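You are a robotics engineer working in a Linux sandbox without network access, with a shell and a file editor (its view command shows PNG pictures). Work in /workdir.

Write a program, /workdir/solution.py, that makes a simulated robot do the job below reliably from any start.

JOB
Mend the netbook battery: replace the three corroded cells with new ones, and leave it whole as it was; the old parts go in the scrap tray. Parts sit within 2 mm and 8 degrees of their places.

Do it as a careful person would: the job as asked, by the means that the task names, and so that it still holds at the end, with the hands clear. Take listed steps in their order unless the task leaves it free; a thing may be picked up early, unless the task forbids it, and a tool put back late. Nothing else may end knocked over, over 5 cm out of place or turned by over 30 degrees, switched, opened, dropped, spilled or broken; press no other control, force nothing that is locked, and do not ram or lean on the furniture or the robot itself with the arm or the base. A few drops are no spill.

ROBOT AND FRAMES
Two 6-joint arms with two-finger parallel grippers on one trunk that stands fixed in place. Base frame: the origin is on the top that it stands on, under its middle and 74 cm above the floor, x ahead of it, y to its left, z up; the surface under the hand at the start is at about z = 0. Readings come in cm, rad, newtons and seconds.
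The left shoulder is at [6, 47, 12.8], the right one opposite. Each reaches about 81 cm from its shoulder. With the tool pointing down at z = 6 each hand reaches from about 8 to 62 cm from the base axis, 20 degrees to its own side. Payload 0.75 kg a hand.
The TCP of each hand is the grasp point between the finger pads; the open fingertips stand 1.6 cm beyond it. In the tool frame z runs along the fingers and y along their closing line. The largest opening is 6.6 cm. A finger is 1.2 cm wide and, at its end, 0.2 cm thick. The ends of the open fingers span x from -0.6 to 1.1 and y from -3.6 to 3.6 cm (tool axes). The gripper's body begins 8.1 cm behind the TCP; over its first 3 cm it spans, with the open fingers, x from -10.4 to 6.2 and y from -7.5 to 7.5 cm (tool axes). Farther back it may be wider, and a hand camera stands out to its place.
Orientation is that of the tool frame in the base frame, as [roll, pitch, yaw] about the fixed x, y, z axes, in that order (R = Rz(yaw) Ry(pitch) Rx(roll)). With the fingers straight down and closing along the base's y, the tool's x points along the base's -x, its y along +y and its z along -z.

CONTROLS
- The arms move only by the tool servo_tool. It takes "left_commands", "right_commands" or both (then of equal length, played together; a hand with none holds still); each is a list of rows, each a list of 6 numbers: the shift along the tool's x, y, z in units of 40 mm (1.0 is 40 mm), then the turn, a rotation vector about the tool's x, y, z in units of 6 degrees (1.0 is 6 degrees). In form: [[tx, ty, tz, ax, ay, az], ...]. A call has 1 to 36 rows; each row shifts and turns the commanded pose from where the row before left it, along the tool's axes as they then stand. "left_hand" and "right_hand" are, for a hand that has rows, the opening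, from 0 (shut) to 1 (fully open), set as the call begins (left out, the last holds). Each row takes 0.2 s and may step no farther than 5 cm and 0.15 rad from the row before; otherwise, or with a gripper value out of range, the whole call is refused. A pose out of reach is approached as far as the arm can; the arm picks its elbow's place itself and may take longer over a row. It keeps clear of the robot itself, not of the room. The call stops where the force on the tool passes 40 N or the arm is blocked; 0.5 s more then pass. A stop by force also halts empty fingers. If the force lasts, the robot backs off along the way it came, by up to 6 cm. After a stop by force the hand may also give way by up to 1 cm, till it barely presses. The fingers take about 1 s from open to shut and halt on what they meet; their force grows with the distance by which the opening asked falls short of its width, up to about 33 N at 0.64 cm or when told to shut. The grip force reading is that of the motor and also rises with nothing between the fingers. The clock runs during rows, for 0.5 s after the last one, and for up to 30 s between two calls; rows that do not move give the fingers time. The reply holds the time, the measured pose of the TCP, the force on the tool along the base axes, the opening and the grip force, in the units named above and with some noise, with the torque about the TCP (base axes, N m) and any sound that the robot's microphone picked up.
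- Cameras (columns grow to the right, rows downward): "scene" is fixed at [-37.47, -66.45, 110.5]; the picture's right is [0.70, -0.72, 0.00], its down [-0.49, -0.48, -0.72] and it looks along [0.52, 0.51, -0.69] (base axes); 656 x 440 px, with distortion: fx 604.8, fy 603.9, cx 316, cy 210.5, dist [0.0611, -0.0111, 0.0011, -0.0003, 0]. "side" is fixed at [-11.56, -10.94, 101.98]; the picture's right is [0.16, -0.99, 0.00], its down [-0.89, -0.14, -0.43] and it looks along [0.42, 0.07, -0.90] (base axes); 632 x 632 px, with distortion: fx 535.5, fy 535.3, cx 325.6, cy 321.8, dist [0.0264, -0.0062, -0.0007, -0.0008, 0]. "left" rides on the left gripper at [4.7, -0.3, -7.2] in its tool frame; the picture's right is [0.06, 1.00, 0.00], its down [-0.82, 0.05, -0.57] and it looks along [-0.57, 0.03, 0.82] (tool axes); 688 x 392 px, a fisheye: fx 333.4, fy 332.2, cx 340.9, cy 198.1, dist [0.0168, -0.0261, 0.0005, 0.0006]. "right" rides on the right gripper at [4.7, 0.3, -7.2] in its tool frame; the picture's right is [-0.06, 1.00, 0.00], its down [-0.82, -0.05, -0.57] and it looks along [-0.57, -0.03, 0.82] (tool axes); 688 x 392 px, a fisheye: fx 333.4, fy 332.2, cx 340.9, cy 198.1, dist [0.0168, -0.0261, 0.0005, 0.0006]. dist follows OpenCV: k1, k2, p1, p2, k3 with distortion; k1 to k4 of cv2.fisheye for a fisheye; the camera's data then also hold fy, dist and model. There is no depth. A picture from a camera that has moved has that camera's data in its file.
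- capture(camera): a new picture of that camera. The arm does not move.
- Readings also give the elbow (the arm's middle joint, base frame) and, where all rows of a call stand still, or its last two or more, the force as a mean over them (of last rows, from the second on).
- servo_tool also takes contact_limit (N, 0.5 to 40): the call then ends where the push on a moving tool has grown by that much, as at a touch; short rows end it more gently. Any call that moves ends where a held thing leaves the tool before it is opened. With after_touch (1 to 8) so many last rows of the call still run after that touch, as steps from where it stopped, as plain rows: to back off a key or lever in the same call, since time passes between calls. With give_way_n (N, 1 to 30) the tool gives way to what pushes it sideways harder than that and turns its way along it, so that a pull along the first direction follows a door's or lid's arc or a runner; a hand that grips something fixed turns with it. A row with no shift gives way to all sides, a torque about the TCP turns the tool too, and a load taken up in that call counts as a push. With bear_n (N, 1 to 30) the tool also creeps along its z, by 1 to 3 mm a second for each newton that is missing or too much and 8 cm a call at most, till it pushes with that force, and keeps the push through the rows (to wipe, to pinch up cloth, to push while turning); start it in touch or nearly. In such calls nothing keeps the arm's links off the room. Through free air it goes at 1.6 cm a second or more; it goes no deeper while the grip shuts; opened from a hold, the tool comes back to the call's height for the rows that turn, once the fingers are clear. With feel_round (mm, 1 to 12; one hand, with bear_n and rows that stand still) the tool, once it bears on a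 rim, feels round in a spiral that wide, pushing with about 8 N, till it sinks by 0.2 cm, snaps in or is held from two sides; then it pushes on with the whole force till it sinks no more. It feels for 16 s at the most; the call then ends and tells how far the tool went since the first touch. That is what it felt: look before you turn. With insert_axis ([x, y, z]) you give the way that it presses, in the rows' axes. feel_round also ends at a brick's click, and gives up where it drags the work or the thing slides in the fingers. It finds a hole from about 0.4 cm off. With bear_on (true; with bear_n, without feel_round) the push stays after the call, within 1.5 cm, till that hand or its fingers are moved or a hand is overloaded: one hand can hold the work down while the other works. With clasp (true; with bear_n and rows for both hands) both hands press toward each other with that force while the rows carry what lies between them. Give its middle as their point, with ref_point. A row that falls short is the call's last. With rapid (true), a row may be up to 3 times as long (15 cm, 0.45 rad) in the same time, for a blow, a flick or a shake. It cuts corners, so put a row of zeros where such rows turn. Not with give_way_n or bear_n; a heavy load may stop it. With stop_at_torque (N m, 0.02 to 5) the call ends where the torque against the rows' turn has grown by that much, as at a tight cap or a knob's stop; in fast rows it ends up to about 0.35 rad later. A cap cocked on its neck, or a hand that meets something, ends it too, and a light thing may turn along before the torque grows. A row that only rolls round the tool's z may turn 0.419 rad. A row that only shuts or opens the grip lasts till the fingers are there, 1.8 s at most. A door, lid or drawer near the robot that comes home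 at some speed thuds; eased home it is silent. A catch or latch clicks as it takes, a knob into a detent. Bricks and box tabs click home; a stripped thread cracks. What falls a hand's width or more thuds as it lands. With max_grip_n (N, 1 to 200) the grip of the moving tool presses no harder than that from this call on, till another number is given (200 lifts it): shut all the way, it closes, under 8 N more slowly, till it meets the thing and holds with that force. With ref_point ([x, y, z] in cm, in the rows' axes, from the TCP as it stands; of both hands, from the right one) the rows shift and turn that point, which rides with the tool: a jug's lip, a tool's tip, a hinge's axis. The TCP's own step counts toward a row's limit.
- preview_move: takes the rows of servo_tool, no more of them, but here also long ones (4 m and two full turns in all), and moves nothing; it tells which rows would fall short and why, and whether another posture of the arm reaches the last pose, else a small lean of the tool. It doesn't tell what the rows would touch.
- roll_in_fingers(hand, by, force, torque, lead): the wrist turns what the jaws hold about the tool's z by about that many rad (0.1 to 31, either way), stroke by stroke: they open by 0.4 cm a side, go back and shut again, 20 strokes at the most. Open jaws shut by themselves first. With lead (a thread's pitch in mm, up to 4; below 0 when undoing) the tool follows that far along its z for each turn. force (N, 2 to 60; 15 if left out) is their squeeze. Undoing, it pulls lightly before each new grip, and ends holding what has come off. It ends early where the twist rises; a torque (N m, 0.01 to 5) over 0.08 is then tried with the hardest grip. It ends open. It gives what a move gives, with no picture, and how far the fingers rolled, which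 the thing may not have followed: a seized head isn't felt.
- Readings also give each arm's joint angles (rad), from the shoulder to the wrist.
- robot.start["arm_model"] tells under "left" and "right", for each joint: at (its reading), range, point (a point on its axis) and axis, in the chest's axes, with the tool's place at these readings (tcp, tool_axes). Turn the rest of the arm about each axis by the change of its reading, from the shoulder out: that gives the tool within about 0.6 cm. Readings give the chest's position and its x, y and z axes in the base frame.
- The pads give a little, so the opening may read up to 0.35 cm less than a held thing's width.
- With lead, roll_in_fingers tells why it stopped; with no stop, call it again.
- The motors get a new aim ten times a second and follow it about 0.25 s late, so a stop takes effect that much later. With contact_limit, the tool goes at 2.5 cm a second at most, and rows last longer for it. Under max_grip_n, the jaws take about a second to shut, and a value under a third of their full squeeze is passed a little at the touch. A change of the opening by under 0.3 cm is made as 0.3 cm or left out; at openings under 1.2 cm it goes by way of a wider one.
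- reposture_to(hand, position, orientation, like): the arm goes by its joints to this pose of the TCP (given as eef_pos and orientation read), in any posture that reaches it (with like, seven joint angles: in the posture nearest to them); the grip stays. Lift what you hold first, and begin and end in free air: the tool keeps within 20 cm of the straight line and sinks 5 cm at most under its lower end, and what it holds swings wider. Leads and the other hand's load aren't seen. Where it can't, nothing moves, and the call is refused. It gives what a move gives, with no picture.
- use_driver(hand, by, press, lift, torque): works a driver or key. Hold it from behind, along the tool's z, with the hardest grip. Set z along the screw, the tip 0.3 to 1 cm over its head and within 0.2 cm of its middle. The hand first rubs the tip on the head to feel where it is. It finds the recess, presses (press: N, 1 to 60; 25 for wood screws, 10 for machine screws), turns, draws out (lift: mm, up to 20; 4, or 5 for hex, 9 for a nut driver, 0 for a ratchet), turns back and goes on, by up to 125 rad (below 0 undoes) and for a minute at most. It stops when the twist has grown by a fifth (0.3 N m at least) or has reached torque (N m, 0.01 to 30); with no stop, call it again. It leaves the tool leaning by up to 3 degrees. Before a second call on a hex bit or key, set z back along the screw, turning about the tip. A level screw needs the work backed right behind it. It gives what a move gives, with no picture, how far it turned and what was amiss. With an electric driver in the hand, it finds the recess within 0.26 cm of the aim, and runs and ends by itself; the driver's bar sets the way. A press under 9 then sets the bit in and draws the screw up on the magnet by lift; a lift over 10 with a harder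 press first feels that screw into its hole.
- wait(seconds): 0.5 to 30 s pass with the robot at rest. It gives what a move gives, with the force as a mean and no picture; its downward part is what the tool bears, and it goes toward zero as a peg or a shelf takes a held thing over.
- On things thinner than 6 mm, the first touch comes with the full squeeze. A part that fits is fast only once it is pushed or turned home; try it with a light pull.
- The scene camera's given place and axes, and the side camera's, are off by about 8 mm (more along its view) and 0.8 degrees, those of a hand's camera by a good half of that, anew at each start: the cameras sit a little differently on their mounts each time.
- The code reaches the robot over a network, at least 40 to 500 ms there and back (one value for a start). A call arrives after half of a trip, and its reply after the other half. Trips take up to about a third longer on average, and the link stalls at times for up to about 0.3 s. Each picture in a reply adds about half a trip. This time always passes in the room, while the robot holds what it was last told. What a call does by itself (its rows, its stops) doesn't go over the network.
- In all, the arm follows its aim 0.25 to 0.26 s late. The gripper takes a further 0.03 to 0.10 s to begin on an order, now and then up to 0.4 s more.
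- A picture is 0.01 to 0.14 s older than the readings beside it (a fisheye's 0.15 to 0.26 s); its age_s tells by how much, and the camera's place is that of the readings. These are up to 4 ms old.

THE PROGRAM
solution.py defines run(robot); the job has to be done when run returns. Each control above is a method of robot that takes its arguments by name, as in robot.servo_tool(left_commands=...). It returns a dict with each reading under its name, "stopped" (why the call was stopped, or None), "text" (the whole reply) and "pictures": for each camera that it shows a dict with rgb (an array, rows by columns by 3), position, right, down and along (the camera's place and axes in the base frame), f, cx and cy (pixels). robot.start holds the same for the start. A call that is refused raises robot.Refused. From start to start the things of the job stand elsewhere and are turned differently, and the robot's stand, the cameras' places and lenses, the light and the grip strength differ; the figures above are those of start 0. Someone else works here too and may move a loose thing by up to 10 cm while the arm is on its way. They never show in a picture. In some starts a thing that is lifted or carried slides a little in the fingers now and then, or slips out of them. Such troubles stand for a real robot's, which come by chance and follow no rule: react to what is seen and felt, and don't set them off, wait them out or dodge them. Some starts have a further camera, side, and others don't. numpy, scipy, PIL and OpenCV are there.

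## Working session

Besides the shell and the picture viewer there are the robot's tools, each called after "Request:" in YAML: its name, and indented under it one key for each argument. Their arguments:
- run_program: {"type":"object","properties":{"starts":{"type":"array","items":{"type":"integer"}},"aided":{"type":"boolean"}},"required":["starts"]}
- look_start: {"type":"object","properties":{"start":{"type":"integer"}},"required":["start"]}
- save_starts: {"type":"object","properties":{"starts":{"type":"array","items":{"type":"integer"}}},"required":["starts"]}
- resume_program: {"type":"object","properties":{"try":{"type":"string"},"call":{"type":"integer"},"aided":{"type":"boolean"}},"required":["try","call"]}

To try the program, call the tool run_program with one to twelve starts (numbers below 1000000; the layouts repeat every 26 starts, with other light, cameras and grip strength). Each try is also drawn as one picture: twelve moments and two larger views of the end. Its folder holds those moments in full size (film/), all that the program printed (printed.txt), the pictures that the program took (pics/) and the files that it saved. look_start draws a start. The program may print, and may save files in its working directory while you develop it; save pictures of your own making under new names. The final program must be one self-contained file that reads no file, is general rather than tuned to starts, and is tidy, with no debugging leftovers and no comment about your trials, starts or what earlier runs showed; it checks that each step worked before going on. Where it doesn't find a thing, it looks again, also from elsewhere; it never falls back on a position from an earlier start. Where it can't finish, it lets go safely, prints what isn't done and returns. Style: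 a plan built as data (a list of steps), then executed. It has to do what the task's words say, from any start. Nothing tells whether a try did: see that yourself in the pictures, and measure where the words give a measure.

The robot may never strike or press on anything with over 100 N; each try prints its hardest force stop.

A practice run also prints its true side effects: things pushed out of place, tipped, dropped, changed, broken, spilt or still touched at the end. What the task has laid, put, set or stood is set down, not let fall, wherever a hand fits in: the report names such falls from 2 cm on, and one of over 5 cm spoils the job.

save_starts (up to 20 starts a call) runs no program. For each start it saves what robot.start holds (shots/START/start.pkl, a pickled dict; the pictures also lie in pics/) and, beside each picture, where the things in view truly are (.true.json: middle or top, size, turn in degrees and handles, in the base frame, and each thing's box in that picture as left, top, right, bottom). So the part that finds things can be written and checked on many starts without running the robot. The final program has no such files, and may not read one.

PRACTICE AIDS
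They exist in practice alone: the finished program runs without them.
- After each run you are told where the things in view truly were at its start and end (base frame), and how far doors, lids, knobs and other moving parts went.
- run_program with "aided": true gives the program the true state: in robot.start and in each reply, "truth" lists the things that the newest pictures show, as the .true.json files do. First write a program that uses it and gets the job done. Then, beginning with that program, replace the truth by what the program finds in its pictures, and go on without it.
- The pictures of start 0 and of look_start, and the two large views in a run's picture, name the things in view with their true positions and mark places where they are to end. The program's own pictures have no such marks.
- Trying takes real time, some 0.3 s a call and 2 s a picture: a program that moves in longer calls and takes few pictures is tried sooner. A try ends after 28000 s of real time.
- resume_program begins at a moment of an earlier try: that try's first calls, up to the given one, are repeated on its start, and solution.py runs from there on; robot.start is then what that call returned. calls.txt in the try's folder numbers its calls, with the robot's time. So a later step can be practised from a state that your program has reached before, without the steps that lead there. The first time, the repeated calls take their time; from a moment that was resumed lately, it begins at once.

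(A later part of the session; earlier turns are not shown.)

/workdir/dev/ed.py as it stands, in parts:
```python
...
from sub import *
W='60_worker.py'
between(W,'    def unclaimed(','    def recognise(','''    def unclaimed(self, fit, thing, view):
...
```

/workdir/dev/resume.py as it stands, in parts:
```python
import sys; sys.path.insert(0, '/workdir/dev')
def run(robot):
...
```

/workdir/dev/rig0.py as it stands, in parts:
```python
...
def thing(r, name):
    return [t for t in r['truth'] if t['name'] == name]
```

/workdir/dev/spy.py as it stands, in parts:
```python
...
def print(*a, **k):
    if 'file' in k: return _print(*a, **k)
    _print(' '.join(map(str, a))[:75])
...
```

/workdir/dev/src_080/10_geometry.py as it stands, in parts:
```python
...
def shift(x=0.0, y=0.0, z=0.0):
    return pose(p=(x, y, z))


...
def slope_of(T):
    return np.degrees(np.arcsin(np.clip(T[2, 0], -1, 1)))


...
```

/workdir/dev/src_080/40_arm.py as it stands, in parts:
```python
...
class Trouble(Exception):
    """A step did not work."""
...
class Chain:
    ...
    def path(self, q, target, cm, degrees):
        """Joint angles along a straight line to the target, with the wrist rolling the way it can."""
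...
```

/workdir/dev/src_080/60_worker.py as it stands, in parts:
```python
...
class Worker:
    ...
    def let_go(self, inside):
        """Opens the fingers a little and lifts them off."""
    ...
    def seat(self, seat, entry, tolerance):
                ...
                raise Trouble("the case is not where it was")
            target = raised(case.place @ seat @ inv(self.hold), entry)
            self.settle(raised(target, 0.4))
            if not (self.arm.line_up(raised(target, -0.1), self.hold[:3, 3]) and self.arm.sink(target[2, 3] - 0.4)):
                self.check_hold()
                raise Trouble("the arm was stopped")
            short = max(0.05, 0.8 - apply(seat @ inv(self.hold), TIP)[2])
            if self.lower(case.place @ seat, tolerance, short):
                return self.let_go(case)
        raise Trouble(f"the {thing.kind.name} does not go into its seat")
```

```bash
cd /workdir; cat src/25_hand.py src/30_models.py src/40_arm.py
```

```text
# ---------------------------------------------------------------- the hand as its camera sees it

TIP = np.array([0.44, 0.0, 1.45])  # middle of the fingertips, in the tool frame
WRIST = np.array([0.0, 0.0, -20.0])
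FINGER_SHAPE = np.array([(-0.1, 0, 1.425), (0.98, -0.14, 1.425), (1.78, 0.97, -2), (2.1, 1.5, -3.5),
                         (2.4, 1.4, -3.9), (2.5, 4.4, -4.3), (2.5, 6, -6), (-1.5, 6, -7), (-1.5, 0, -7),
                         (-1.12, 0, -4.5), (-0.69, 0, -2)])
SHUT_FINGERS = [box((-0.3, 1.2), 0.5, (0.4, 1.5)), box((-0.9, 1.9), 1.3, (-3, 0.4))]
# The outside of the fingers when they are open round a cell.
FINGERS_OUTSIDE = np.array([(x, side * y, z) for x, y, z in ((-0.1, 1.4, 1.45), (1.0, 1.4, 1.45), (-0.3, 1.7, 0.4),
                                                             (1.2, 1.7, 0.4), (-0.5, 2.0, -0.6), (1.5, 2.0, -0.6),
                                                             (0.4, 2.4, -2), (0.4, 5.6, -4.3), (-10.4, 2.5, -8))
                            for side in (-1, 1)])


def open_fingers(_eye):
    edges = Edges()
    for side in (-1, 1):
        tip, top, back, root, knee = (FINGER_SHAPE[[0, 1, 2, 9, 10]] + 3.3 * Y) * (1, side, 1)
        edges += (line(tip, tip + 1.08 * X, -Z, "finger", 0.06) + line(tip, knee, X, "finger", 0.15)
                  + line(knee, root, X, "finger", 0.2) + line(top, back, -X, "finger", 0.15))
    return edges


def fit_mount(view, stated):
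    """The camera's true pose in the tool frame, from a picture of the open fingers."""
    found = search_pose(view, inv(stated), open_fingers, {0: (1.4, 0.08), 1: (1.2, 0.08), 2: (1.6, 0.12)})
    fit = fit_pose(view, inv(stated), open_fingers, spread(0.4, 0.4), found)
    return inv(fit.T), fit.share


def finger_mask(view, mount, opening):
    mask = np.zeros(view.raw.shape[:2], np.uint8)
    rim = np.concatenate([np.linspace(a, b, 6)[:-1] for a, b in zip(FINGER_SHAPE, np.roll(FINGER_SHAPE, -1, 0))])
    for side in (-1, 1):
        uv = view.project(apply(inv(mount), (rim + opening / 2 * Y) * (1, side, 1)))
        cv2.fillPoly(mask, [np.rint(uv).astype(np.int32)], 1)
    return cv2.dilate(mask, np.ones((5, 5))) > 0
# ---------------------------------------------------------------- the parts
# Each part's x runs along it, towards the plus end. A cell's origin is its middle, the others' their underside.

CELL_RADIUS, CAP_RADIUS, CELL_END, CELL_BAND = 0.9, 0.72, 3.25, 2.5
SEAT_X, SEAT_Z, MARK_X, FLOOR_Z = (6.9, 0.0, -6.9), 1.18, 2.28, 0.26
TRAY_FLOOR, CELL_AREA = 0.4, 10.5  # the area is that of a cell's wrapper, seen from above
BOARD_SEAT, LID_SEAT = shift(z=2.1), shift(z=0.9)

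CELL_BOXES = [box(3.25, CELL_RADIUS, CELL_RADIUS)]
PLATE, BLOCK = box(7.92, 0.9, (0, 0.15)), box(1.5, 0.705, (0.15, 0.93))
LID_BOXES = [box(11.1, 1.79, (0, 2.45))]
EARS = [box((11 * end, 13.58 * end), 1.275, (0, 0.85)) for end in (-1, 1)]
END_WALLS = [box((10.35 * end, 10.79 * end), 1.52, (0, 1.76)) for end in (-1, 1)]
CASE_BOXES = [box(11.1, 1.795, (0, 0.85))] + EARS + END_WALLS
PACK_BOXES = [box(11.1, 1.79, (0, 3.35))] + EARS
DIVIDERS = [box((x - 0.25, x + 0.25), 0.85, (0, 2.85)) for x in (-3.45, 3.45)]
TRAY_BOXES = [box(5.5, 6.5, (0, 2.4))]
SIDE_WALLS = [box(11.1, (1.0 * side, 1.8 * side), (0, 1.0)) for side in (-1, 1)]


def label(z):
    return rectangle(-6.03, 6.03, -1.317, 1.317, z, "white")


def plus_mark(x, arm=0.495, half=0.147):
    edges, centre = Edges(), np.array([x, 0, FLOOR_Z])
    for u, v in ((X, Y), (-X, Y), (Y, X), (-Y, X)):
        edges += line(centre + arm * u - half * v, centre + arm * u + half * v, -u, "red", 0.1, 0.07)
        for side in (-v, v):
            edges += line(centre + half * (u + side), centre + arm * u + half * side, -side, "red", 0.1, 0.07)
    return edges


def pole_marks(x, side):
    plus, minus = x + MARK_X * side, x - MARK_X * side
    return plus_mark(plus) + rectangle(minus - 0.507, minus + 0.507, -0.146, 0.146, FLOOR_Z, "white", 0.15, 0.1)


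def pack_model(eye):
    return outline(PACK_BOXES, eye, "dark") + label(3.45)


def lid_label(_eye):
    return label(2.55)


def lid_model(eye):
    return outline(LID_BOXES, eye, "dark") + lid_label(eye)


def case_model(contents, poles=()):
    """The open case with these boxes in it; poles says for each seat to which side of it its plus mark lies."""
    contents = contents + DIVIDERS
    marks = sum((pole_marks(x, side) for x, side in zip(SEAT_X, poles)), Edges())
    return lambda eye: (outline(CASE_BOXES, eye, "dark", contents)
                        + unhidden(marks, eye, contents + END_WALLS + SIDE_WALLS))


def tray_model(eye):
    """The straight parts of the rim, where no outer wall shows below them."""
    edges = rectangle(-5.5, 5.5, -6.5, 6.5, 2.4, "red", 0.25, 0.25)
    straight = (np.abs(edges.P[:, :2]) < (4.3, 5.3)).any(1)
    return edges[straight & (((edges.P - eye) * edges.inward).sum(1) < 0.15 * (eye[2] - 2.4))]


def board_model(eye):
    rings = sum((arc(np.array([x, 0, 0.15]), X, Y, 0.46, "gold", 20) for x in (-3.45, 3.45)), Edges())
    return (unhidden(outline([PLATE], eye, "green") + rings, eye, [BLOCK])
            + outline([BLOCK], eye, "white", step=0.2, end_step=0.12))


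def cell_model(wrapper):
    """A cell whose wrapper shows edges of this kind."""

    def model(eye):
        up = unit(eye * (0, 1, 1))
        across = np.cross(up, X)
        limb = np.degrees(np.arccos(min(CELL_RADIUS / norm(eye[1:]), 0.9)))
        near_half, far_half = (20 - limb, limb - 20), (limb + 20, 340 - limb)
        edges = arc(CELL_BAND * X, up, across, CELL_RADIUS, "red", 12, X, near_half)
        edges += arc((0.06 - CELL_END) * X, up, across, CAP_RADIUS if eye[0] < -CELL_END - 1 else CELL_RADIUS - 0.02,
                     wrapper, 12, X, near_half)
        edges += arc((CELL_END - 0.02) * X, up, across, CELL_RADIUS - 0.02, "red", 12, -X,
                     far_half if eye[0] > CELL_END else near_half)
        for angle in np.radians((-limb, limb)):
            out = np.cos(angle) * up + np.sin(angle) * across
            ends = [x * X + CELL_RADIUS * out for x in (-CELL_END, CELL_BAND, CELL_END)]
            edges += line(ends[0], ends[1], -out, wrapper, 0.2) + line(ends[1], ends[2], -out, "red", 0.15)
        return edges

    return model

# ---------------------------------------------------------------- arms

JOINTS = [0, 1, 3, 4, 5, 6]  # the third entry of a joint list is not a joint on these arms
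DOWN = np.diag([-1.0, 1.0, -1.0])
FULL_OPENING = 6.6
UPPER_ARM, WALL_GAP = 30.0, 7.8  # its length, and how far its top may swing out beside the shoulder
STRETCHED, WRIST_REACH = 0.3, 59.8  # the elbow's angle when all but straight, and the wrist's distance then
STIFFNESS = np.array([65.0, 260.0, 230.0, 18.0, 55.0, 15.0])  # N m per rad


class Trouble(Exception):
    """A step did not work."""


def grasp(point, yaw=0.0, lean=0.0, spin=0.0):
    """The tool pose that has the fingertips' middle at this point and the wrist leaning towards yaw.

    The camera stands out towards yaw + 180 degrees, unless spin turns the tool about its own axis."""
    R = turn(Z, yaw) @ turn(Y, lean) @ turn(Z, spin) @ DOWN
    return pose(R, np.asarray(point, float) - R @ TIP)


class Chain:
    """An arm's kinematics."""

    def __init__(self, model, chest):
        self.zero, self.range, points, axes = (np.array(model[k], float)[JOINTS]
                                               for k in ("at", "range", "point", "axis"))
        self.points, self.axes = points + chest, unit(axes)
        self.tool = pose(Rotation.from_matrix(np.transpose(model["tool_axes"])).as_matrix(), model["tcp"] + chest)
        self.shoulder = self.points[1]
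        self.roll_sign = np.sign(self.axes[5] @ self.tool[:3, 2])

    def forward(self, q):
        """The tool's pose, the Jacobian, and a point on each joint's axis."""
        turns = Rotation.from_rotvec(self.axes * (q - self.zero)[:, None]).as_matrix()
        T, axes, points = np.eye(4), [], []
        for R, axis, point in zip(turns, self.axes, self.points):
            axes.append(T[:3, :3] @ axis)
            points.append(apply(T, point))
            T = T @ pose(R, point - R @ point)
        T = T @ self.tool
        return T, np.vstack([np.cross(axes, T[:3, 3] - points).T, np.transpose(axes)]), np.array(points)

    def corrected(self, errors):
        """This chain with an offset in each joint and a twist at the tool."""
        chain = copy.copy(self)
        chain.zero, chain.tool = self.zero - errors[:6], self.tool @ from_twist(errors[6:12])
        return chain

    def solve(self, target, q=None):
        """Joint angles for a tool pose, near q or else with the elbow up; None if there are none."""
        fresh = q is None
        if fresh:
            out = target[:3, 3] - 20 * target[:3, 2] - self.shoulder
            q = np.array([self.axes[0, 2] * np.arctan2(out[1], out[0]), 0.2, 1.7, 0.0, 1.2, 0.0])
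            q[5] = self.roll_sign * np.radians(yaw_of(inv(self.forward(q)[0]) @ target))
        for _ in range(30):
            T, J, _ = self.forward(q)
            error = np.r_[target[:3, 3] - T[:3, 3], Rotation.from_matrix(target[:3, :3] @ T[:3, :3].T).as_rotvec()]
            if np.abs(error).max() < 1e-4:
                return np.r_[q[:5], wrap(q[5], 2 * np.pi)] if fresh else q
            step = np.linalg.lstsq(J, error, rcond=None)[0]
            q = q + step / max(1.0, np.abs(step).max() / 0.4)
        return None

    def room(self, q):
        """How far these angles stay from the joints' ends, a stretched elbow, a straight wrist and the side wall."""
        if q is None:
            return -np.inf
        swing = UPPER_ARM * np.sin(q[1]) * np.sin(self.axes[0, 2] * q[0]) * np.sign(self.shoulder[1])
        return min((q - self.range[:, 0]).min(), (self.range[:, 1] - q).min(), q[2] - STRETCHED,
                   q[4] - 0.15, (WALL_GAP - swing) / 8)

    def path(self, q, target, cm, degrees):
        """Joint angles along a straight line to the target, with the wrist rolling the way it can."""
        end = self.solve(target)
        if self.room(end) < 0.01:
            raise Trouble("a pose is out of reach")
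        first, last = (self.forward(np.r_[a[:5], 0.0])[0] for a in (q, end))
        start = self.forward(q)[0]
        swing = Rotation.from_matrix(first[:3, :3].T @ last[:3, :3]).as_rotvec()
        roll = self.roll_sign * (end[5] - q[5])
        angle = np.degrees(norm(swing + roll * Z))
        count = int(max(norm(target[:3, 3] - start[:3, 3]) / cm, angle / degrees)) + 1
        path = []
        for t in np.arange(1, count + 1) / count:
            R = first[:3, :3] @ Rotation.from_rotvec(t * swing).as_matrix()
            R = R @ turn(Z, np.degrees(self.roll_sign * q[5] + t * roll))
            q_next = self.solve(pose(R, (1 - t) * start[:3, 3] + t * target[:3, 3]), path[-1] if path else q)
            if q_next is None:
                raise Trouble("the way to a pose is out of reach")
            path.append(q_next)
        return path


class Arm:
    """One arm and its camera.

    motors is the chain as the readings give it, body the chain as it truly is. A running estimate of
    each joint's sag and friction lets a move land on its target."""

    def __init__(self, robot, readings, sounds, side):
        self.robot, self.readings, self.sounds, self.side = robot, readings, sounds, side
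        self.motors = self.body = Chain(readings["arm_model"][side], np.array(readings["chest position"]))
        self.aim = self.read_pose
        self.lag = np.c_[np.zeros(6), [2, 12, 9, 3, 4, 3]] * 1e-3
        self.lag_cov = np.tile(np.diag([6e-3, 1.5e-3]) ** 2, (6, 1, 1))
        view = View(readings["pictures"][side])
        self.gain = view.balance()
        self.stated_mount = self.mount = inv(self.read_pose) @ view.T
        self.mount_readings, self.stops, self.other = [], [], None

    def reading(self, name):
        return np.array(self.readings[f"{self.side}_{name}"], float)

    @property
    def read_pose(self):
        return pose(Rotation.from_euler("xyz", self.reading("orientation")).as_matrix(), self.reading("eef_pos"))

    def angles(self, read_pose):
        q = self.reading("joint angles")[JOINTS]
        solved = self.motors.solve(read_pose, q)
        return q if solved is None else solved

    @property
    def q(self):
        return self.angles(self.read_pose)

    @property
    def pose(self):
        return self.body.forward(self.q)[0]

    @property
    def opening(self):
        return float(self.reading("opening"))

    def listen(self, reply):
        self.sounds += [text for text in reply.get("text", "").splitlines() if text.startswith("heard")]
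        return reply

    def reaches(self, *targets, margin=0.08):
        return all(self.body.room(self.body.solve(target)) > margin for target in targets)

    def order(self, control, **arguments):
        """Calls a control that moves the arm; tells whether the move was made in full."""
        try:
            reply = control(**arguments)
        except self.robot.Refused as refusal:
            self.aim = self.read_pose
            raise Trouble(f"a move was refused: {refusal}")
        self.readings.update(self.listen(reply))
        if reply["stopped"]:
            self.other.aim = self.other.read_pose  # a stop lets both hands go slack
        if reply["stopped"] or "out of reach" in reply["text"]:
            self.stops.append(self.pose)
            self.aim = self.read_pose
            return False
        return True

    def play(self, aims, opening=None, **options):
        """Leads the commanded pose through these poses; tells whether all rows were played."""
        if opening is not None:
            options[self.side + "_hand"] = float(np.clip(opening / FULL_OPENING, 0, 1))
        rows = []
        for aim in aims:
            twist = to_twist(inv(self.aim) @ aim)
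            parts = int(max(norm(twist[:3]) / 4.8, norm(twist[3:]) / 0.145)) + 1
            for i in range(parts):
                back = Rotation.from_rotvec(-twist[3:] * i / parts)
                row = np.r_[back.apply(twist[:3]) / 4, np.degrees(twist[3:]) / 6] / parts
                rows.append(np.round(row, 7).tolist())
            self.aim = aim
        return all(self.order(self.robot.servo_tool, **{self.side + "_commands": rows[i:i + 36]}, **options)
                   for i in range(0, len(rows), 36))

    def unstretch(self):
        """Bends a stretched elbow by the joints, and again if it has given way to the wrong side."""
        for _ in range(10):
            q = self.reading("joint angles")[JOINTS]
            if q[2] > STRETCHED:
                return
            q += (0, -0.45, 0.8, 0, -0.35, 0)
            self.play([self.read_pose])
            self.aim = self.motors.forward(q)[0]
            self.order(self.robot.reposture_to, hand=self.side, position=self.aim[:3, 3].tolist(),
                       orientation=Rotation.from_matrix(self.aim[:3, :3]).as_euler("xyz").tolist(),
                       like=np.insert(q, 2, 0.0).tolist())
        raise Trouble(f"the {self.side} elbow does not bend")

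    def move(self, *targets, cm=3.0, degrees=7.0, rest=2, free=True, **options):
        """Moves along straight lines through the targets; free says that nothing is touched on the way."""
        path, aims, sense = [self.q], [], np.zeros(6)
        for target in targets:
            path += self.body.path(path[-1], target, cm, degrees)
        for before, q in zip(path, path[1:]):
            sense = np.clip(sense + (q - before) / 0.002, -1, 1)
            aimed = q + self.lag[:, 0] + sense * self.lag[:, 1]
            aims.append(self.motors.forward(aimed)[0])
        whole = self.play(aims + aims[-1:] * rest, **options)
        if whole and free:
            self.learn(aimed - self.q, sense, min(norm(path[-1] - path[0]), 1.0))
        return whole

    def settle(self, target, within=0.15, **options):
        """Moves to a target near by, and once or twice more if it lands off it."""
        for _ in range(3):
            if not self.move(target, cm=1.0, **options):
                return False
            if norm(self.error(target)[:3]) < within:
                break
        return True

    def line_up(self, target, point):
        """Turns the wrist till the shoulder alone can lower a point on the tool on to its place at the target.

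        The joints stick and slip, so a small correction is made as a hop away and back."""
        hopped = np.zeros(3, bool)
        for _ in range(10):
            q, aimed = self.q, self.angles(self.aim)
            T, J, _ = self.body.forward(q)
            J[:3] += np.cross(J[3:].T, T[:3, :3] @ point).T
            step = np.linalg.solve(J[np.ix_([0, 1, 2, 5], [1, 3, 4, 5])], self.error(target, point)[[0, 1, 2, 5]])[1:]
            off = np.abs(step) > (0.002, 0.002, 0.005)
            if not off.any():
                break
            first = q[3:] + step + self.lag[3:, 0] - 0.5 * self.lag[3:, 1]
            aimed[3:] = np.where(off, np.where(hopped, aimed[3:] + 0.7 * step, first), aimed[3:])
            hopped |= off
            away = aimed + 0.02 * np.r_[0, 0, 0, off]
            if not self.play([self.motors.forward(a)[0] for a in (away, away, aimed, aimed)]):
                return False
        return True

    def sink(self, z):
        """Lowers the TCP to this height on the shoulder alone; the other joints stay stuck and keep it in line."""
        q, aimed = self.q, self.angles(self.aim)
        T, J, _ = self.body.forward(q)
        step = (z - T[2, 3]) / J[2, 1]
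        change = (q[1] + step + self.lag[1, 0] + np.sign(step) * self.lag[1, 1] - aimed[1]) * np.eye(6)[1]
        return self.play([self.motors.forward(aimed + t * change)[0] for t in (0.25, 0.5, 0.75, 1, 1)])

    def error(self, target, point=TIP):
        """The shift of a point on the tool, and the turn, that are missing to the target."""
        T = self.pose
        return np.r_[apply(target, point) - apply(T, point), to_twist(target @ inv(T))[3:]]

    def learn(self, lag, sense, travel):
        for j in range(6):
            cov = self.lag_cov[j] + np.diag([0.7e-3 + 8e-3 * travel, 0.5e-3 * travel]) ** 2
            h = np.array([1.0, sense[j]])
            noise = 2.5e-3 + (1 - abs(sense[j])) * self.lag[j, 1]
            gain = cov @ h / (h @ cov @ h + noise ** 2)
            self.lag[j] += gain * np.clip(lag[j] - h @ self.lag[j], -0.02, 0.02)
            self.lag[j, 1] = np.clip(self.lag[j, 1], 1e-3, 25e-3)
            self.lag_cov[j] = cov - np.outer(gain, h @ cov)

    def push(self, force, rows=2):
        """Shifts the commanded pose by what makes the soft joints push with that much more force.

        Tells whether the push lasts: a jolt can let both hands go slack without a reported stop."""
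        q, aimed = self.q, self.angles(self.aim)
        bearing = [arm for arm in (self, self.other) if arm.reading("contact_force")[2] > 15]
        step = self.body.forward(q)[1][:3].T @ force / 100 / STIFFNESS
        whole = self.play([self.motors.forward(aimed + step * (i + 1) / rows)[0] for i in range(rows)])
        if any(arm.reading("contact_force")[2] < 5 for arm in bearing):
            self.aim, self.other.aim = self.read_pose, self.other.read_pose
            return False
        return whole

    def grip(self, opening, rows=1, **options):
        self.play([self.aim] * rows, opening, **options)
        return self.opening

    def look(self):
        view = View(self.listen(self.robot.capture(camera=self.side))["pictures"][self.side])
        # The arm may have crept on since its last reading; the camera's stated pose tells where to.
        self.mount_readings.append(to_twist(inv(self.read_pose @ self.stated_mount) @ view.T))
        usual = self.stated_mount @ from_twist(np.median(self.mount_readings, axis=0))
        view.q, view.opening = self.angles(view.T @ inv(usual)), self.opening
        self.place(view)
        self.gain = view.balance(self.gain)
        return view

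    def place(self, view):
        """Gives a picture the camera's pose, and the fingers' outline, as they are now known."""
        view.tool = self.body.forward(view.q)[0]
        view.T = view.tool @ self.mount
        view.hidden = finger_mask(view, self.mount, view.opening)

    def fit_camera(self, views):
        """Finds how the camera sits on the hand from the clearest of these pictures of the open fingers."""
        for view in views:
            view.hidden = np.zeros_like(view.hidden)
        mount, share = max((fit_mount(view, self.stated_mount) for view in views), key=lambda fit: fit[1])
        if share < 0.6:
            raise Trouble(f"the {self.side} camera does not show its fingers")
        self.mount = mount
        for view in views:
            self.place(view)

    def calibrate(self, sightings, place, known):
        """Finds the arm's errors from (view, fit) pairs of one thing that lies flat at about this place.

        Returns the thing's place and how badly the pairs agree, in standard deviations."""
        scale = np.r_[np.radians([1, 1, 1, 3, 3, 3]), spread(0.1, 0.3), np.array([1, 1, 2]) * (0.1 if known else 5)]
        weights = [np.linalg.cholesky(inv(fit.cov + np.diag(spread(0.03, 0.08) ** 2))).T for _, fit in sightings]

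        def misfit(x):
            body, back = self.motors.corrected(x * scale), inv(place @ flat(*(x * scale)[12:]))
            return np.concatenate([x] + [w @ to_twist(back @ body.forward(view.q)[0] @ self.mount @ fit.T)
                                         for w, (view, fit) in zip(weights, sightings)])

        x = least_squares(misfit, np.zeros(15)).x
        self.body = self.motors.corrected(x * scale)
        return place @ flat(*(x * scale)[12:]), np.sqrt(np.mean(misfit(x)[15:] ** 2))
```

```bash
cd /workdir; cat src/50_table.py
```

```text
# ---------------------------------------------------------------- finding things on the table

GRID = 0.25  # cm per cell of a map
TABLE = np.array([[-4.0, -28.0], [72.0, 72.0]])  # the part of the table that is mapped
LYING = spread((1.0, 1.0, 0.08), (0.4, 0.3, 6))  # how well the pose of a thing on the table is known
COLOURS = ("wood", "dark", "white", "green", "red", "brown", "pale")
BESIDE_SHOULDER = 52.0  # from this y on, pale wood is taken for a wall rather than for glare


def colour_classes(rgb):
    """One layer for each of COLOURS; a pixel may belong to none, and pale is a kind of wood."""
    r, g, b = np.moveaxis(cv2.GaussianBlur(rgb, (0, 0), 0.8) + 1, -1, 0)
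    green = (g > 1.16 * r) & (g > 1.1 * b) & (g - r > 10)
    red = (g < 0.5 * r) & (b > 0.55 * g) & (r > 60)
    grey = (b > 0.74 * r) & ~green
    wood = (g > 0.765 * r) & (g < 0.95 * r) & (b > 0.4 * r) & ~grey & (r > 60)
    brown = (g < 0.765 * r) & ~red & ~grey & (r > 40)
    dark = (grey & (g < 100)) | ((r < 45) & ~green)
    return np.stack([wood, dark, grey & (g >= 100), green, red, brown, wood & (b > 0.67 * r)], -1).astype(np.float32)


def grid_points(area, z):
    x, y = np.meshgrid(*(np.arange(lo, hi, GRID) for lo, hi in area.T), indexing="ij")
    return np.stack([x, y, np.full_like(x, z)], -1)


def top_view(view, area, z):
    """The picture's colour classes laid on a level plane, and how steeply each place is seen."""
    P = apply(inv(view.T), grid_points(area, z))
    uv = view.project(P)
    seen = view.sees(uv) & (P[..., 2] > 0)
    layers = colour_classes(view.rgb)
    maps = np.dstack([cv2.remap(layers[..., i:i + 4], *np.float32(np.moveaxis(uv, -1, 0)), cv2.INTER_LINEAR)
                      for i in (0, 4)])
    return maps * seen[..., None], seen * (view.T[2, 3] - z) / norm(P, axis=-1)


def disc(cm):
    size = int(cm / GRID) // 2 * 2 + 1
    return cv2.getStructuringElement(cv2.MORPH_ELLIPSE, (size, size))


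def broad(mask, cm):
    """The parts of a map that are at least this wide."""
    return cv2.morphologyEx(mask.astype(np.uint8), cv2.MORPH_OPEN, disc(cm)) > 0


def patch(x, y, mirror=False):
    """Sample points over a rectangle, with its mirror images in both axes if asked."""
    lo, hi = box(x, y, 0)[:, :2]
    axes = [np.linspace(a, b, min(int((b - a) / 0.45) + 2, 8)) for a, b in zip(lo, hi)]
    points = np.stack(np.meshgrid(*axes), -1).reshape(-1, 2)
    return np.concatenate([points * flip for flip in ((1, 1), (1, -1), (-1, 1), (-1, -1))])[::3] if mirror else points


class Kind:
    """How one kind of thing looks and is held.

    pattern lists (colours, weight, points) as seen from above on the level pattern_z; its first entry covers the
    middle. rest_z is the origin's height on the table. The fingertips hold it at the height pinch, where it is
    width wide."""

    def __init__(self, name, model, boxes, pattern, pattern_z, period=180, rest_z=0.0, width=0.0, pinch=0.0,
                 least_in_view=0.5):
        self.name, self.model, self.boxes, self.pattern, self.pattern_z = name, model, boxes, pattern, pattern_z
        self.period, self.rest_z, self.width, self.pinch = period, rest_z, width, pinch
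        self.least_in_view = least_in_view
        self.half, self.top = np.max(boxes, (0, 1))[:2], np.max(boxes, (0, 1))[2]
        self.spine = np.linspace(-1, 1, 15)[:, None] * (self.half[0] - self.half[1] / 2) * X


def cell_kind(name, wrapper, colours, weight, pinch):
    around = np.r_[patch((0, 3), (1.7, 2.1), True), patch((4.2, 4.6), (0, 0.5), True)]
    pattern = [(colours, weight, patch((-2.9, 2.1), 0.5)), (["red"], 0.75 - weight, patch((2.7, 3.1), 0.45)),
               (["wood", "dark"], 0.25, around)]
    return Kind(name, cell_model(wrapper), CELL_BOXES, pattern, 1.0, 360, CELL_RADIUS, 1.8, pinch, 0.85)


LABELLED = [(["white"], 0.35, patch(5.4, 1.0)), (["dark"], 0.4, patch((6.7, 10.6), (0.2, 1.3), True)),
            (["wood"], 0.25, patch((0, 10), (4.6, 5.0), True))]
PACK = Kind("battery", pack_model, PACK_BOXES, LABELLED, 3.4, least_in_view=0.4)
LID = Kind("lid", lid_model, LID_BOXES, LABELLED, 2.5, width=3.6, pinch=0.7)
CASE = Kind("case", case_model([]), CASE_BOXES,
            [(["dark", "green", "brown", "red"], 0.25, patch(6, 0.7)),
             (["dark"], 0.25, patch((0, 11), (1.3, 1.6), True)), (["dark"], 0.25, patch((11.4, 13.2), (0, 0.9), True)),
             (["wood"], 0.25, np.r_[patch((0, 12), (3.2, 3.6), True), patch((14.6, 15), (0, 1), True)])], 0.9)
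BOARD = Kind("board", board_model, [PLATE, BLOCK],
             [(["white"], 0.3, patch(0.9, 0.3)), (["green"], 0.45, patch((2.3, 7.5), (0.1, 0.6), True)),
              (["wood"], 0.25, patch((0, 7), (1.7, 2.1), True))], 0.5, width=1.41, pinch=0.48)
NEW_CELL = cell_kind("new cell", "green", ["green"], 0.5, -0.38)
OLD_CELL = cell_kind("corroded cell", "spotted", ["brown", "white"], 0.3, -0.46)
TRAY = Kind("scrap tray", tray_model, TRAY_BOXES,
            [(["red", "brown", "white", "dark"], 0.1, patch(3, 4)),
             (["red"], 0.55, np.r_[patch((4.7, 5.1), (0, 5.2), True), patch((0, 4.2), (5.7, 6.1), True)]),
             (["wood"], 0.35, np.r_[patch((6.3, 6.7), (0, 5.2), True), patch((0, 4.2), (7.3, 7.7), True)])], 2.0)


def pattern_matches(view, kind, area, most=5):
    """Poses on the table where the picture's colours suit this kind of thing, the best first."""
    layers, steep = top_view(view, area, kind.pattern_z)
    seen = steep > 0.3
    maps = [layers[..., [COLOURS.index(c) for c in colours]].sum(-1) * seen for colours, _, _ in kind.pattern]
    backdrop = broad(layers[..., 1:3].sum(-1) > 0.5, 9)
    key = cv2.dilate(np.uint8((maps[0] > 0.5) & ~backdrop), disc(0.8)) > 0
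    centres = np.argwhere(key[::2, ::2]) * 2
    yaws = np.arange(0, kind.period, 5.0)
    score = np.zeros((len(yaws), len(centres)))
    pad = int(16 / GRID)
    for (_, weight, points), match in zip(kind.pattern, maps):
        votes = np.pad(2 * match - seen, pad).astype(np.float32)
        stride = (votes.shape[1], 1)
        for row, yaw in zip(score, yaws):
            offsets = np.rint(points @ turn(Z, yaw)[:2, :2].T / GRID).astype(int) @ stride
            row += weight * votes.ravel()[((centres + pad) @ stride)[:, None] + offsets].mean(1)
    found = []
    while len(centres) and len(found) < most and score.max() > 0.35:
        i, j = np.unravel_index(score.argmax(), score.shape)
        found.append(flat(*(area[0] + centres[j] * GRID), yaws[i], kind.rest_z))
        local = (centres - centres[j]) * GRID @ turn(Z, yaws[i])[:2, :2]
        score[:, (np.abs(local) < kind.boxes[0][1, :2] + 0.4).all(1)] = 0
    return found


def fit_near(view, model, place, sd, search=(0.8, 0.8, 0, 6)):
    """Fits a model round a place in the base frame; search gives the range in x, y, z and yaw."""
    prior = inv(view.T) @ place
    fine = max(0.05, 0.006 * norm(prior[:3, 3]))
    ranges = {0: (search[0], 2 * fine), 1: (search[1], fine), 2: (search[2], 0.7), 5: (np.radians(search[3]), 0.015)}
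    fit = fit_pose(view, prior, model, sd, search_pose(view, prior, model, ranges))
    fit.place = view.T @ fit.T
    return fit


def sound(fit, within=0.15, count=30):
    return fit.share > 0.6 and fit.count > count and fit.sd[:2].max() < within


def sightings(view, kind, model=None, rough=False):
    """Fits of all things of a kind in this picture; rough allows for an uncalibrated arm or a thing that lies high."""
    sd, search = (spread(1.5, 4), (1.6, 1.0, 2.8, 5)) if rough else (LYING, (0.9, 0.8, 0, 7))
    model = model or kind.model
    fits = [fit_near(view, model, T, sd, search) for T in pattern_matches(view, kind, TABLE)]
    fits = [fit_near(view, model, fit.place, sd, search) if rough and 0.3 < fit.share < 0.8 else fit for fit in fits]
    return [fit for fit in fits if sound(fit, 0.3) and fit.in_view > kind.least_in_view]


def face(fit, place):
    """Turns the fit of a thing whose ends look alike so that it points the way of this place."""
    if fit.place[:3, 0] @ place[:3, 0] < 0:
        flip = np.diag([-1.0, -1.0, 1.0, -1.0, -1.0, 1.0])
        fit.T, fit.place, fit.cov = fit.T @ flat(0, 0, 180), fit.place @ flat(0, 0, 180), flip @ fit.cov @ flip
    return fit


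def distance_map(mask):
    """How far each place is from the mask; negative inside it."""
    outside, inside = (cv2.distanceTransform(np.uint8(m), cv2.DIST_L2, 5) for m in (~mask, mask))
    return (outside - inside) * GRID


def map_values(values, points):
    ij = np.clip(np.rint((points[..., :2] - TABLE[0]) / GRID).astype(int), 0, np.array(values.shape) - 1)
    return values[ij[..., 0], ij[..., 1]]


def box_gap(place, half, points):
    """How far points lie beside a rectangle of these half sizes."""
    return norm(np.maximum(np.abs(apply(inv(place), points)[..., :2]) - half, 0), axis=-1)


class Table:
    """Where the table is bare, and how far each place is from the walls, the leaflet and other tall things."""

    def __init__(self, views=()):
        self.points = grid_points(TABLE, 0.0)
        wood, low = np.zeros((2,) + self.points.shape[:2], bool)
        for view in views:
            layers, steep = top_view(view, TABLE, 0.0)
            wall = layers[..., 6] * (self.points[..., 1] > BESIDE_SHOULDER)
            wood |= broad((layers[..., 0] - wall > 0.6) & (steep > 0.45), 1.0)
            low |= broad((layers[..., 4:6].sum(-1) > 0.5) & (steep > 0.45), 2.5)
        labels = cv2.connectedComponents(np.uint8(wood))[1]
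        self.bare = wood & (labels == np.bincount(labels.ravel(), wood.ravel()).argmax())
        self.from_tall = distance_map(broad(~self.bare & ~low, 7.5))

    def room_for(self, thing, things):
        """How far each place is from all that is not bare table, this one of the things left aside."""
        taken = ~self.bare
        for other in things:
            if other is not thing:
                taken |= box_gap(other.place, other.kind.half, self.points) == 0
        return distance_map(taken)

    def free_places(self, thing, things):
        """Places where a long thing could lie with room for the fingers, the nearest and roomiest first."""
        room = self.room_for(thing, things)
        centres = self.points[::4, ::4].reshape(-1, 3)
        found = []
        for angle in (0, -20, 20, -45, 45, -70, 70, 90):
            yaw = yaw_of(thing.place) + angle
            spines = centres[:, None] + apply(flat(0, 0, yaw), thing.kind.spine)
            gap = map_values(room, spines).min(1) - thing.kind.half[1]
            cost = 0.2 * norm(centres - thing.place[:3, 3], axis=1) + 0.03 * abs(angle) - 6 * np.minimum(gap, 3.2)
            found += [(cost[i], *centres[i, :2], yaw) for i in np.flatnonzero(gap > 1.2)]
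        return (flat(x, y, yaw, thing.kind.rest_z) for _, x, y, yaw in sorted(found)[:1500])
```

```bash
cd /workdir; awk -F'[][]' '$2>=238 && $2<=325' runs/080_start362/notes.txt | cut -c1-210; cat dev/pics.py | head -30
```

```text
[239]   hold new cell w 1.67 sh 0.94 iv 0.67 n 68 sd [0.03 0.01 0.05] d [-0.   -0.    0.   -0.    0.06 -0.07]
[239]   refit case OK (30.26 18.14 0.08 y-88.6 p0.0) sh 1.00 iv 0.49 n 152 sd [0.01 0.02 0.04] d [-0.01  0.06  0.08  0.02  0.07  0.  ]
[241]    settle l z 4.00 [-0.07 -0.   -0.04 -0.03]
[242]   hold new cell w 1.67 sh 0.92 iv 0.67 n 67 sd [0.03 0.01 0.05] d [-0.02  0.    0.05 -0.    0.54  0.17]
[242]   refit case OK (30.24 18.13 0.06 y-88.6 p0.0) sh 0.97 iv 0.22 n 63 sd [0.02 0.01 0.05] d [ 0.01 -0.02 -0.02  0.01  0.19  0.06]
[243]    settle l z 3.73 [0.03 0.04 0.05 0.02]
[250]    lineup [-0.05  0.08 -0.35  0.24  0.47  0.14]
[251]    sink dz 0.30 [-0.07  0.04  0.   -0.05  0.29  0.28] [-2.5  1.5  5.2]
[253]   hold new cell w 1.67 sh 0.97 iv 0.67 n 69 sd [0.01 0.01 0.04] d [  0.05   0.    -0.02  -0.   -21.04   0.5 ]
[254]   lower False (30.24 18.13 1.24 y-88.6 p0.0) [ 0.46  0.29  1.06 21.62]
[256]   hold new cell w 1.67 sh 0.97 iv 0.68 n 70 sd [0.01 0.01 0.03] d [-0.03  0.   -0.02 -0.   -2.33 -0.23]
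[256]   refit case OK (30.45 17.97 0.07 y-89.0 p0.0) sh 1.00 iv 0.41 n 127 sd [0.02 0.02 0.04] d [ 0.17  0.21  0.07  0.02  0.05 -0.41]
[258]    settle l z 3.97 [-0.04 -0.06 -0.05  0.27]
[259]   hold new cell w 1.67 sh 1.00 iv 0.68 n 71 sd [0.01 0.01 0.03] d [-0.01  0.   -0.    0.   -0.39  0.12]
[259]   refit case OK (30.45 17.96 0.08 y-88.9 p0.0) sh 1.00 iv 0.22 n 63 sd [0.02 0.01 0.06] d [ 0.01 -0.    0.01  0.01  0.03  0.05]
[260]    settle l z 3.79 [ 0.01 -0.05 -0.    0.11]
[261]    lineup [-0.09  0.11 -0.43  0.11  0.32  0.03]
[262]    sink dz 0.34 [-0.11  0.14 -0.04 -0.12  0.34 -0.01] [-4.7  6.9  5.7]
[264]   hold new cell w 1.67 sh 0.91 iv 0.60 n 59 sd [0.01 0.02 0.04] d [ -0.02  -0.01   0.11   0.   -25.     0.45]
[265]   lower False (30.45 17.96 1.26 y-88.9 p0.0) [ 0.28  0.1   1.12 24.85]
[265] TROUBLE the new cell has swung round in the fingers ['fit_cell:1765', 'seat:1464']
[265] RECOVER
[268]   hold new cell w 1.67 sh 0.92 iv 0.61 n 60 sd [0.01 0.02 0.04] d [-0.01  0.01 -0.02  0.   -0.01  0.13]
[271]   hold new cell w 1.67 sh 0.97 iv 0.66 n 68 sd [0.01 0.01 0.06] d [ 0.01  0.01  0.03  0.   13.22 -0.42]
[271]   lower True (17.00 32.00 0.90 y-88.9 p0.0) [0.17 0.06 0.05 1.89]
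[272]    grip (2.05,) 2.05
[274]   refit new cell OK (16.92 31.85 0.85 y-89.9 p0.0) sh 1.00 iv 0.98 n 102 sd [0.01 0.01 0.05] d [ 0.14 -0.02 -0.05  0.   -0.02 -0.34]
[274] STEP lay new cell 2 in, red end to plus t 403
[276]   refit case OK (30.44 17.88 0.07 y-89.1 p0.0) sh 1.00 iv 1.00 n 242 sd [0.02 0.01 0.04] d [ 0.08 -0.01  0.07 -0.01 -0.05 -0.17]
[278]   refit new cell OK (14.50 23.86 0.86 y-19.3 p0.0) sh 0.96 iv 1.00 n 101 sd [0.02 0.01 0.05] d [ 0.04  0.01 -0.04 -0.    0.02 -0.25]
[279]    settle l z 2.26 [ 0.08 -0.04  0.01  0.17]
[280]   refit new cell OK (14.53 23.88 0.91 y-19.1 p0.0) sh 0.96 iv 1.00 n 101 sd [0.02 0.01 0.03] d [0.02 0.03 0.04 0.   0.03 0.13]
[281]    settle l z 2.11 [ 0.   -0.05  0.07  0.05]
[283]    grip (0,) 1.67
[285]   hold new cell w 1.67 sh 0.94 iv 0.66 n 67 sd [0.03 0.01 0.05] d [-0.17  0.02  0.04 -0.    0.46  0.26]
[287]   hold new cell w 1.67 sh 0.94 iv 0.66 n 67 sd [0.03 0.01 0.05] d [-0.   -0.    0.   -0.    0.14 -0.  ]
[287]   refit case OK (30.50 17.91 0.06 y-89.1 p0.0) sh 1.00 iv 0.49 n 150 sd [0.01 0.02 0.04] d [-0.04  0.06  0.06  0.02  0.1   0.05]
[289]    settle l z 3.77 [ 0.06 -0.08  0.04 -0.15]
[290]   hold new cell w 1.67 sh 0.94 iv 0.67 n 68 sd [0.03 0.01 0.05] d [ 0.   -0.   -0.01  0.   -0.26 -0.01]
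[290]   refit case OK (30.48 17.90 0.05 y-89.0 p0.0) sh 0.97 iv 0.23 n 64 sd [0.02 0.01 0.05] d [ 0.01 -0.03 -0.01  0.01  0.18  0.04]
[291]    settle l z 3.58 [-0.02 -0.11  0.02 -0.22]
[299]    lineup [-0.09  0.12 -0.51 -0.43  0.26  0.17]
[300]    sink dz 0.23 [-0.17  0.11  0.07 -0.78 -0.1   0.2 ] [-0.9  2.   6.6]
[302]   hold new cell w 1.69 sh 0.86 iv 0.68 n 66 sd [0.01 0.01 0.04] d [  0.05   0.01  -0.03  -0.   -21.51   1.94]
[303]   lower False (30.48 17.90 1.23 y-89.0 p0.0) [ 0.47  0.29  1.07 21.8 ]
[305]   hold new cell w 1.69 sh 0.97 iv 0.66 n 68 sd [0.01 0.01 0.03] d [-0.02  0.01 -0.    0.   -1.57 -0.5 ]
[305]   refit case OK (30.57 17.85 0.06 y-89.7 p0.0) sh 1.00 iv 0.39 n 120 sd [0.02 0.02 0.05] d [ 0.05  0.09  0.06  0.02  0.03 -0.66]
[308]    settle l z 3.81 [ 0.   -0.02  0.01 -0.  ]
[309]   hold new cell w 1.67 sh 1.00 iv 0.66 n 69 sd [0.01 0.01 0.03] d [-0.    0.    0.01  0.   -0.87  0.05]
[309]   refit case OK (30.55 17.85 0.07 y-89.6 p0.0) sh 1.00 iv 0.24 n 68 sd [0.02 0.01 0.05] d [ 0.   -0.02  0.01  0.    0.04  0.07]
[310]    settle l z 3.62 [-0.07  0.01 -0.08  0.02]
[317]    lineup [-0.06  0.1  -0.56 -0.65  0.1  -0.03]
[318]    sink dz -0.17 [ 0.04 -0.08  0.45 -1.8  -0.66 -0.  ] [-2.4  1.6  3. ]
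[320]   hold new cell w 1.67 sh 0.72 iv 0.66 n 59 sd [0.01 0.01 0.03] d [-0.01 -0.    0.01  0.    0.41 -0.33]
[320]   lower True (30.55 17.85 1.25 y-89.6 p0.0) [0.14 0.04 0.24 1.04]
[321]    grip (2.05,) 2.07
[324]   refit case OK (30.49 17.63 0.10 y-89.7 p0.0) sh 0.97 iv 0.75 n 162 sd [0.03 0.01 0.06] d [ 0.22 -0.06  0.1  -0.02 -0.04 -0.04]
[324]   seated [ 0.05  0.04 -0.21  2.2 ] sh 1.00 iv 1.00 n 104 sd [0.02 0.01 0.09]
[324] STEP lay new cell 3 in, red end to plus t 480
"""pics.py run:call,... [scale] [crop] [cols]"""
import sys,pickle,cv2,numpy as np
def get(run,calls):
    out={}
    with open(f'/workdir/runs/{run}/log.pkl','rb') as f:
        for i in range(max(calls)+1):
            n,kw,r=pickle.load(f)
            if i in calls: out[i]=cv2.imdecode(list(r['pictures'].values())[0]['rgb'],1)[...,::-1]
    return [out[c] for c in calls]
s=float(sys.argv[2]) if len(sys.argv)>2 else 1
ims=[]
for part in sys.argv[1].split('+'):
    run,calls=part.split(':'); calls=[int(c) for c in calls.split(',')]
    for c,im in zip(calls,get(run,calls)):
        im=cv2.resize(im,(688,392))
        if len(sys.argv)>3: x0,y0,x1,y1=map(int,sys.argv[3].split(',')); im=im[y0:y1,x0:x1]
        im=cv2.resize(im,None,fx=s,fy=s,interpolation=cv2.INTER_CUBIC).copy(); cv2.putText(im,f'{run[-3:]}:{c}',(3,12),0,0.45,(0,255,255),1); ims.append(im)
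cols=int(sys.argv[4]) if len(sys.argv)>4 else len(ims); ims+=[ims[0]*0]*(-len(ims)%cols)
cv2.imwrite('/workdir/view/a.png',np.vstack([np.hstack(ims[i:i+cols]) for i in range(0,len(ims),cols)]))
```

```bash
cd /workdir; python3 dev/pics.py 080_start362:242,253,264,290,302,320 0.9 150,40,540,392 3
```

```text
(no output)
```

View /workdir/view/a.png

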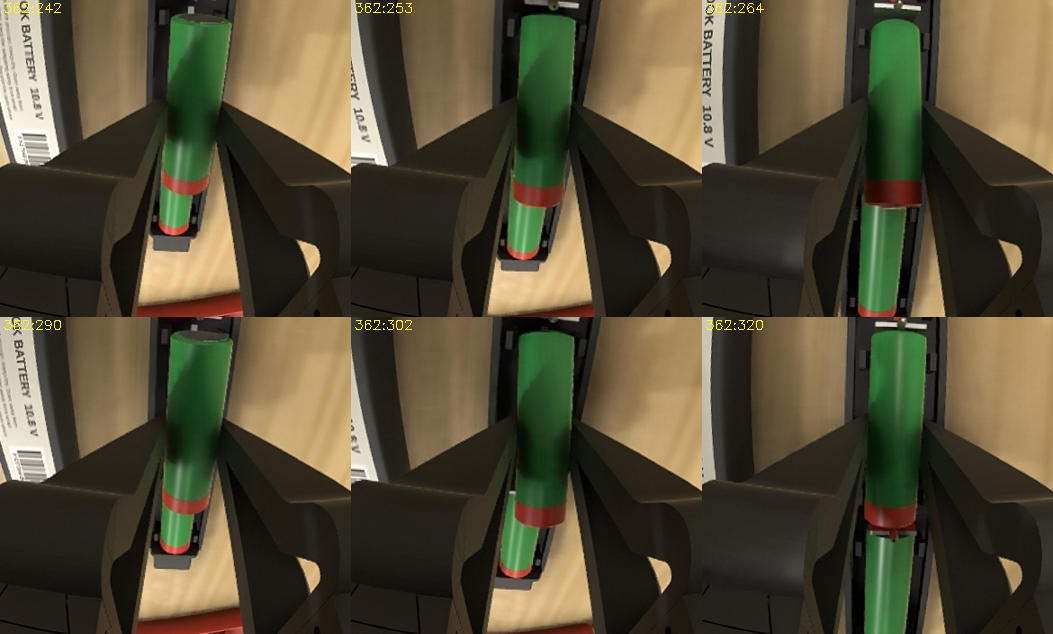

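```bash
cd /workdir; python3 - <<'E'
import glob,re
tot=0
for d in sorted(glob.glob('runs/07[0-6]_*')+glob.glob('runs/080_*')+glob.glob('runs/06[5-9]_*')):
    try: L=open(d+'/notes.txt').read().splitlines()
    except: continue
    tot+=1
    step='';last='';out=[]
    for l in L:
        if 'STEP' in l: step=l.split('STEP')[1][:16].strip()
        if ' hold ' in l: last=l
        if 'lower False' in l and ('lay' in step or 'put the' in step):
            dd=re.findall(r'd \[([^\]]*)\]',last)[-1].split()
            out.append(f"{step[-7:]}:{l.split('[')[-1].strip(']').split()} dp {dd[4]}".replace("'",""))
    if out: print(d[5:],' | '.join(out))
print(tot)
E
```

```text
071_start249 board b:[0.15, 0.25, 0.65, 0.65] dp 1.22
071_start277 board b:[0.06, 0.16, 0.46, 3.92] dp 4.42 | board b:[0.14, 0.23, 0.66, 0.47] dp 1.28
073_start288 board b:[0.04, 0.26, 0.66, 0.63] dp 1.05
073_start291  lid on:[0.19, 0.28, 0.33, 0.25] dp 0.17
073_start294 board b:[0.23, 0.26, 0.56, 0.08] dp 0.76
074_start298 board b:[0.09, 0.18, 0.55, 1.98] dp 1.89
075_start600067  cell 2:[0.16, 0.32, 0.17, 0.78] dp 0.78
075_start800089 board b:[0.1, 0.24, 0.64, 0.63] dp 1.6
076_start311 board b:[0.2, 0.18, 0.6, 1.68] dp 3.43
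076_start312  cell 1:[0.02, 0.33, 0.29, 0.49] dp 0.12
080_start353 board b:[0.14, 0.11, 0.63, 0.56] dp 0.51
080_start355 board b:[0.13, 0.47, 0.66, 0.36] dp 0.92
080_start359  cell 1:[0.45, 0.01, -0.11, 3.02] dp 3.4
080_start362  cell 2:[0.46, 0.29, 1.06, 21.62] dp -21.04 |  cell 2:[0.28, 0.1, 1.12, 24.85] dp -25. |  cell 2:[0.47, 0.29, 1.07, 21.8] dp -21.51
74
```

```bash
cd /workdir; python3 - <<'E'
import sys
sys.path.insert(0,'/workdir/dev'); from sub import *
sub('60_worker.py','''                return self.let_go(case)
        raise Trouble(f"the {thing.kind.name} does not go into its seat")''','''                return self.let_go(case)
            # An end that has stayed high was caught, so the next try aims a little away from it.
            seat = seat @ shift(-0.005 * slope_of(thing.place))
        raise Trouble(f"the {thing.kind.name} does not go into its seat")''')
E
tail -12 src/60_worker.py; dev/mk.sh; cat dev/resume.py
```

```text
            target = raised(case.place @ seat @ inv(self.hold), entry)
            self.settle(raised(target, 0.4))
            if not (self.arm.line_up(raised(target, -0.1), self.hold[:3, 3]) and self.arm.sink(target[2, 3] - 0.4)):
                self.check_hold()
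                raise Trouble("the arm was stopped")
            short = max(0.05, 0.8 - apply(seat @ inv(self.hold), TIP)[2])
            if self.lower(case.place @ seat, tolerance, short):
                return self.let_go(case)
            # An end that has stayed high was caught, so the next try aims a little away from it.
            seat = seat @ shift(-0.005 * slope_of(thing.place))
        raise Trouble(f"the {thing.kind.name} does not go into its seat")

import sys; sys.path.insert(0, '/workdir/dev')
def run(robot):
    """carries the state of an earlier try (replayed up to CALL, the next call being a capture) over to this build"""
    global _notes, _rob
    from rp import replay
    job = replay(RUN, CALL)['_job']
    _rob = Logged(robot); _notes = open('notes.txt', 'w')
    kinds = {k.name: k for k in (PACK, LID, CASE, BOARD, NEW_CELL, OLD_CELL, TRAY)}
    job.__class__ = Job; job.table.__class__ = Table
    for a in (job.arm, job.helper):
        a.__class__ = Arm; a.robot = _rob; a.body.__class__ = a.motors.__class__ = Chain
    for t in job.things: t.__class__ = Thing; t.kind = kinds[t.kind.name]
    job.recover()
    for step in PLAN[FIRST:LAST]:
        if not attempt(job, *step): print('FAILED'); return
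    print('done')
```

Request:
run_program:
  starts: [362]

```text
start 362: the program ran to its end; ended at 515 s after 363 calls; force stops 0; side effects: none; picture: runs/081_start362/film.png
truly, at the start (base frame, cm): green cell middle [38.3, 26.4, 0.9], turned -163.0 degrees; green cell middle [15.1, 23.7, 0.9], turned -20.0 degrees; green cell middle [39.9, 15.3, 0.9], turned 143.0 degrees; battery lid middle [30.6, 18.0, 2.2], turned -90.0 degrees; scrap tray top [34.4, -10.7, 0.4], turned -67.0 degrees; scrap tray middle [34.4, -10.7, 1.2], turned -67.0 degrees; cell rest middle [32.6, 41.5, 0.7], turned -90.0 degrees; battery case middle [30.6, 18.0, 1.4], turned -90.0 degrees; battery leaflet middle [58.1, 30.8, 13.3], turned -81.0 degrees
truly, at the end (base frame, cm): green cell middle [30.8, 17.5, 1.2], turned -90.0 degrees; green cell middle [30.9, 24.3, 1.1], turned -90.0 degrees; green cell middle [30.9, 10.6, 1.2], turned -90.0 degrees; battery lid middle [30.9, 17.5, 2.2], turned -90.0 degrees; corroded cell middle [34.9, -10.7, 1.3], turned -67.0 degrees; corroded cell middle [31.4, -12.1, 1.3], turned -69.0 degrees; corroded cell middle [37.6, -9.5, 1.3], turned -67.0 degrees; scrap tray top [34.5, -10.7, 0.4], turned -68.0 degrees; cell rest middle [32.6, 41.5, 0.7], turned -90.0 degrees; battery case middle [30.9, 17.5, 1.4], turned -90.0 degrees; scrap tray middle [34.5, -10.7, 1.2], turned -68.0 degrees; battery leaflet middle [58.1, 30.8, 13.3], turned -81.0 degrees
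The battery is mended.
```

```bash
cd /workdir; grep STEP runs/081_start362/notes.txt | cut -c1-80; sed -n 178,192p runs/081_start362/calls.txt | cut -c1-80
```

```text
[0] STEP look over the table t 0
[23] STEP take the lid off t 36
[68] STEP lift the board out t 115
[88] STEP put corroded cell 1 in the scrap tray t 139
[116] STEP put corroded cell 2 in the scrap tray t 174
[142] STEP put corroded cell 3 in the scrap tray t 210
[170] STEP read the pole marks t 248
[176] STEP lay new cell 1 in, red end to plus t 254
[210] STEP lay new cell 2 in, red end to plus t 304
[256] STEP lay new cell 3 in, red end to plus t 373
[285] STEP put the board back t 417
[314] STEP put the lid on t 453
[342] STEP press the lid till it clicks t 488
[357] STEP look the work over t 506
[362] STEP take the hands away t 512
178 256.7 s capture
179 261.8 s servo_tool
180 261.9 s capture
181 263.8 s servo_tool
182 263.9 s capture
183 265.2 s servo_tool
184 266.8 s servo_tool
185 268.1 s servo_tool
186 270.3 s servo_tool
187 270.5 s capture
188 275.5 s servo_tool
189 275.6 s capture
190 277.2 s servo_tool
191 278.4 s servo_tool
192 278.5 s capture
```

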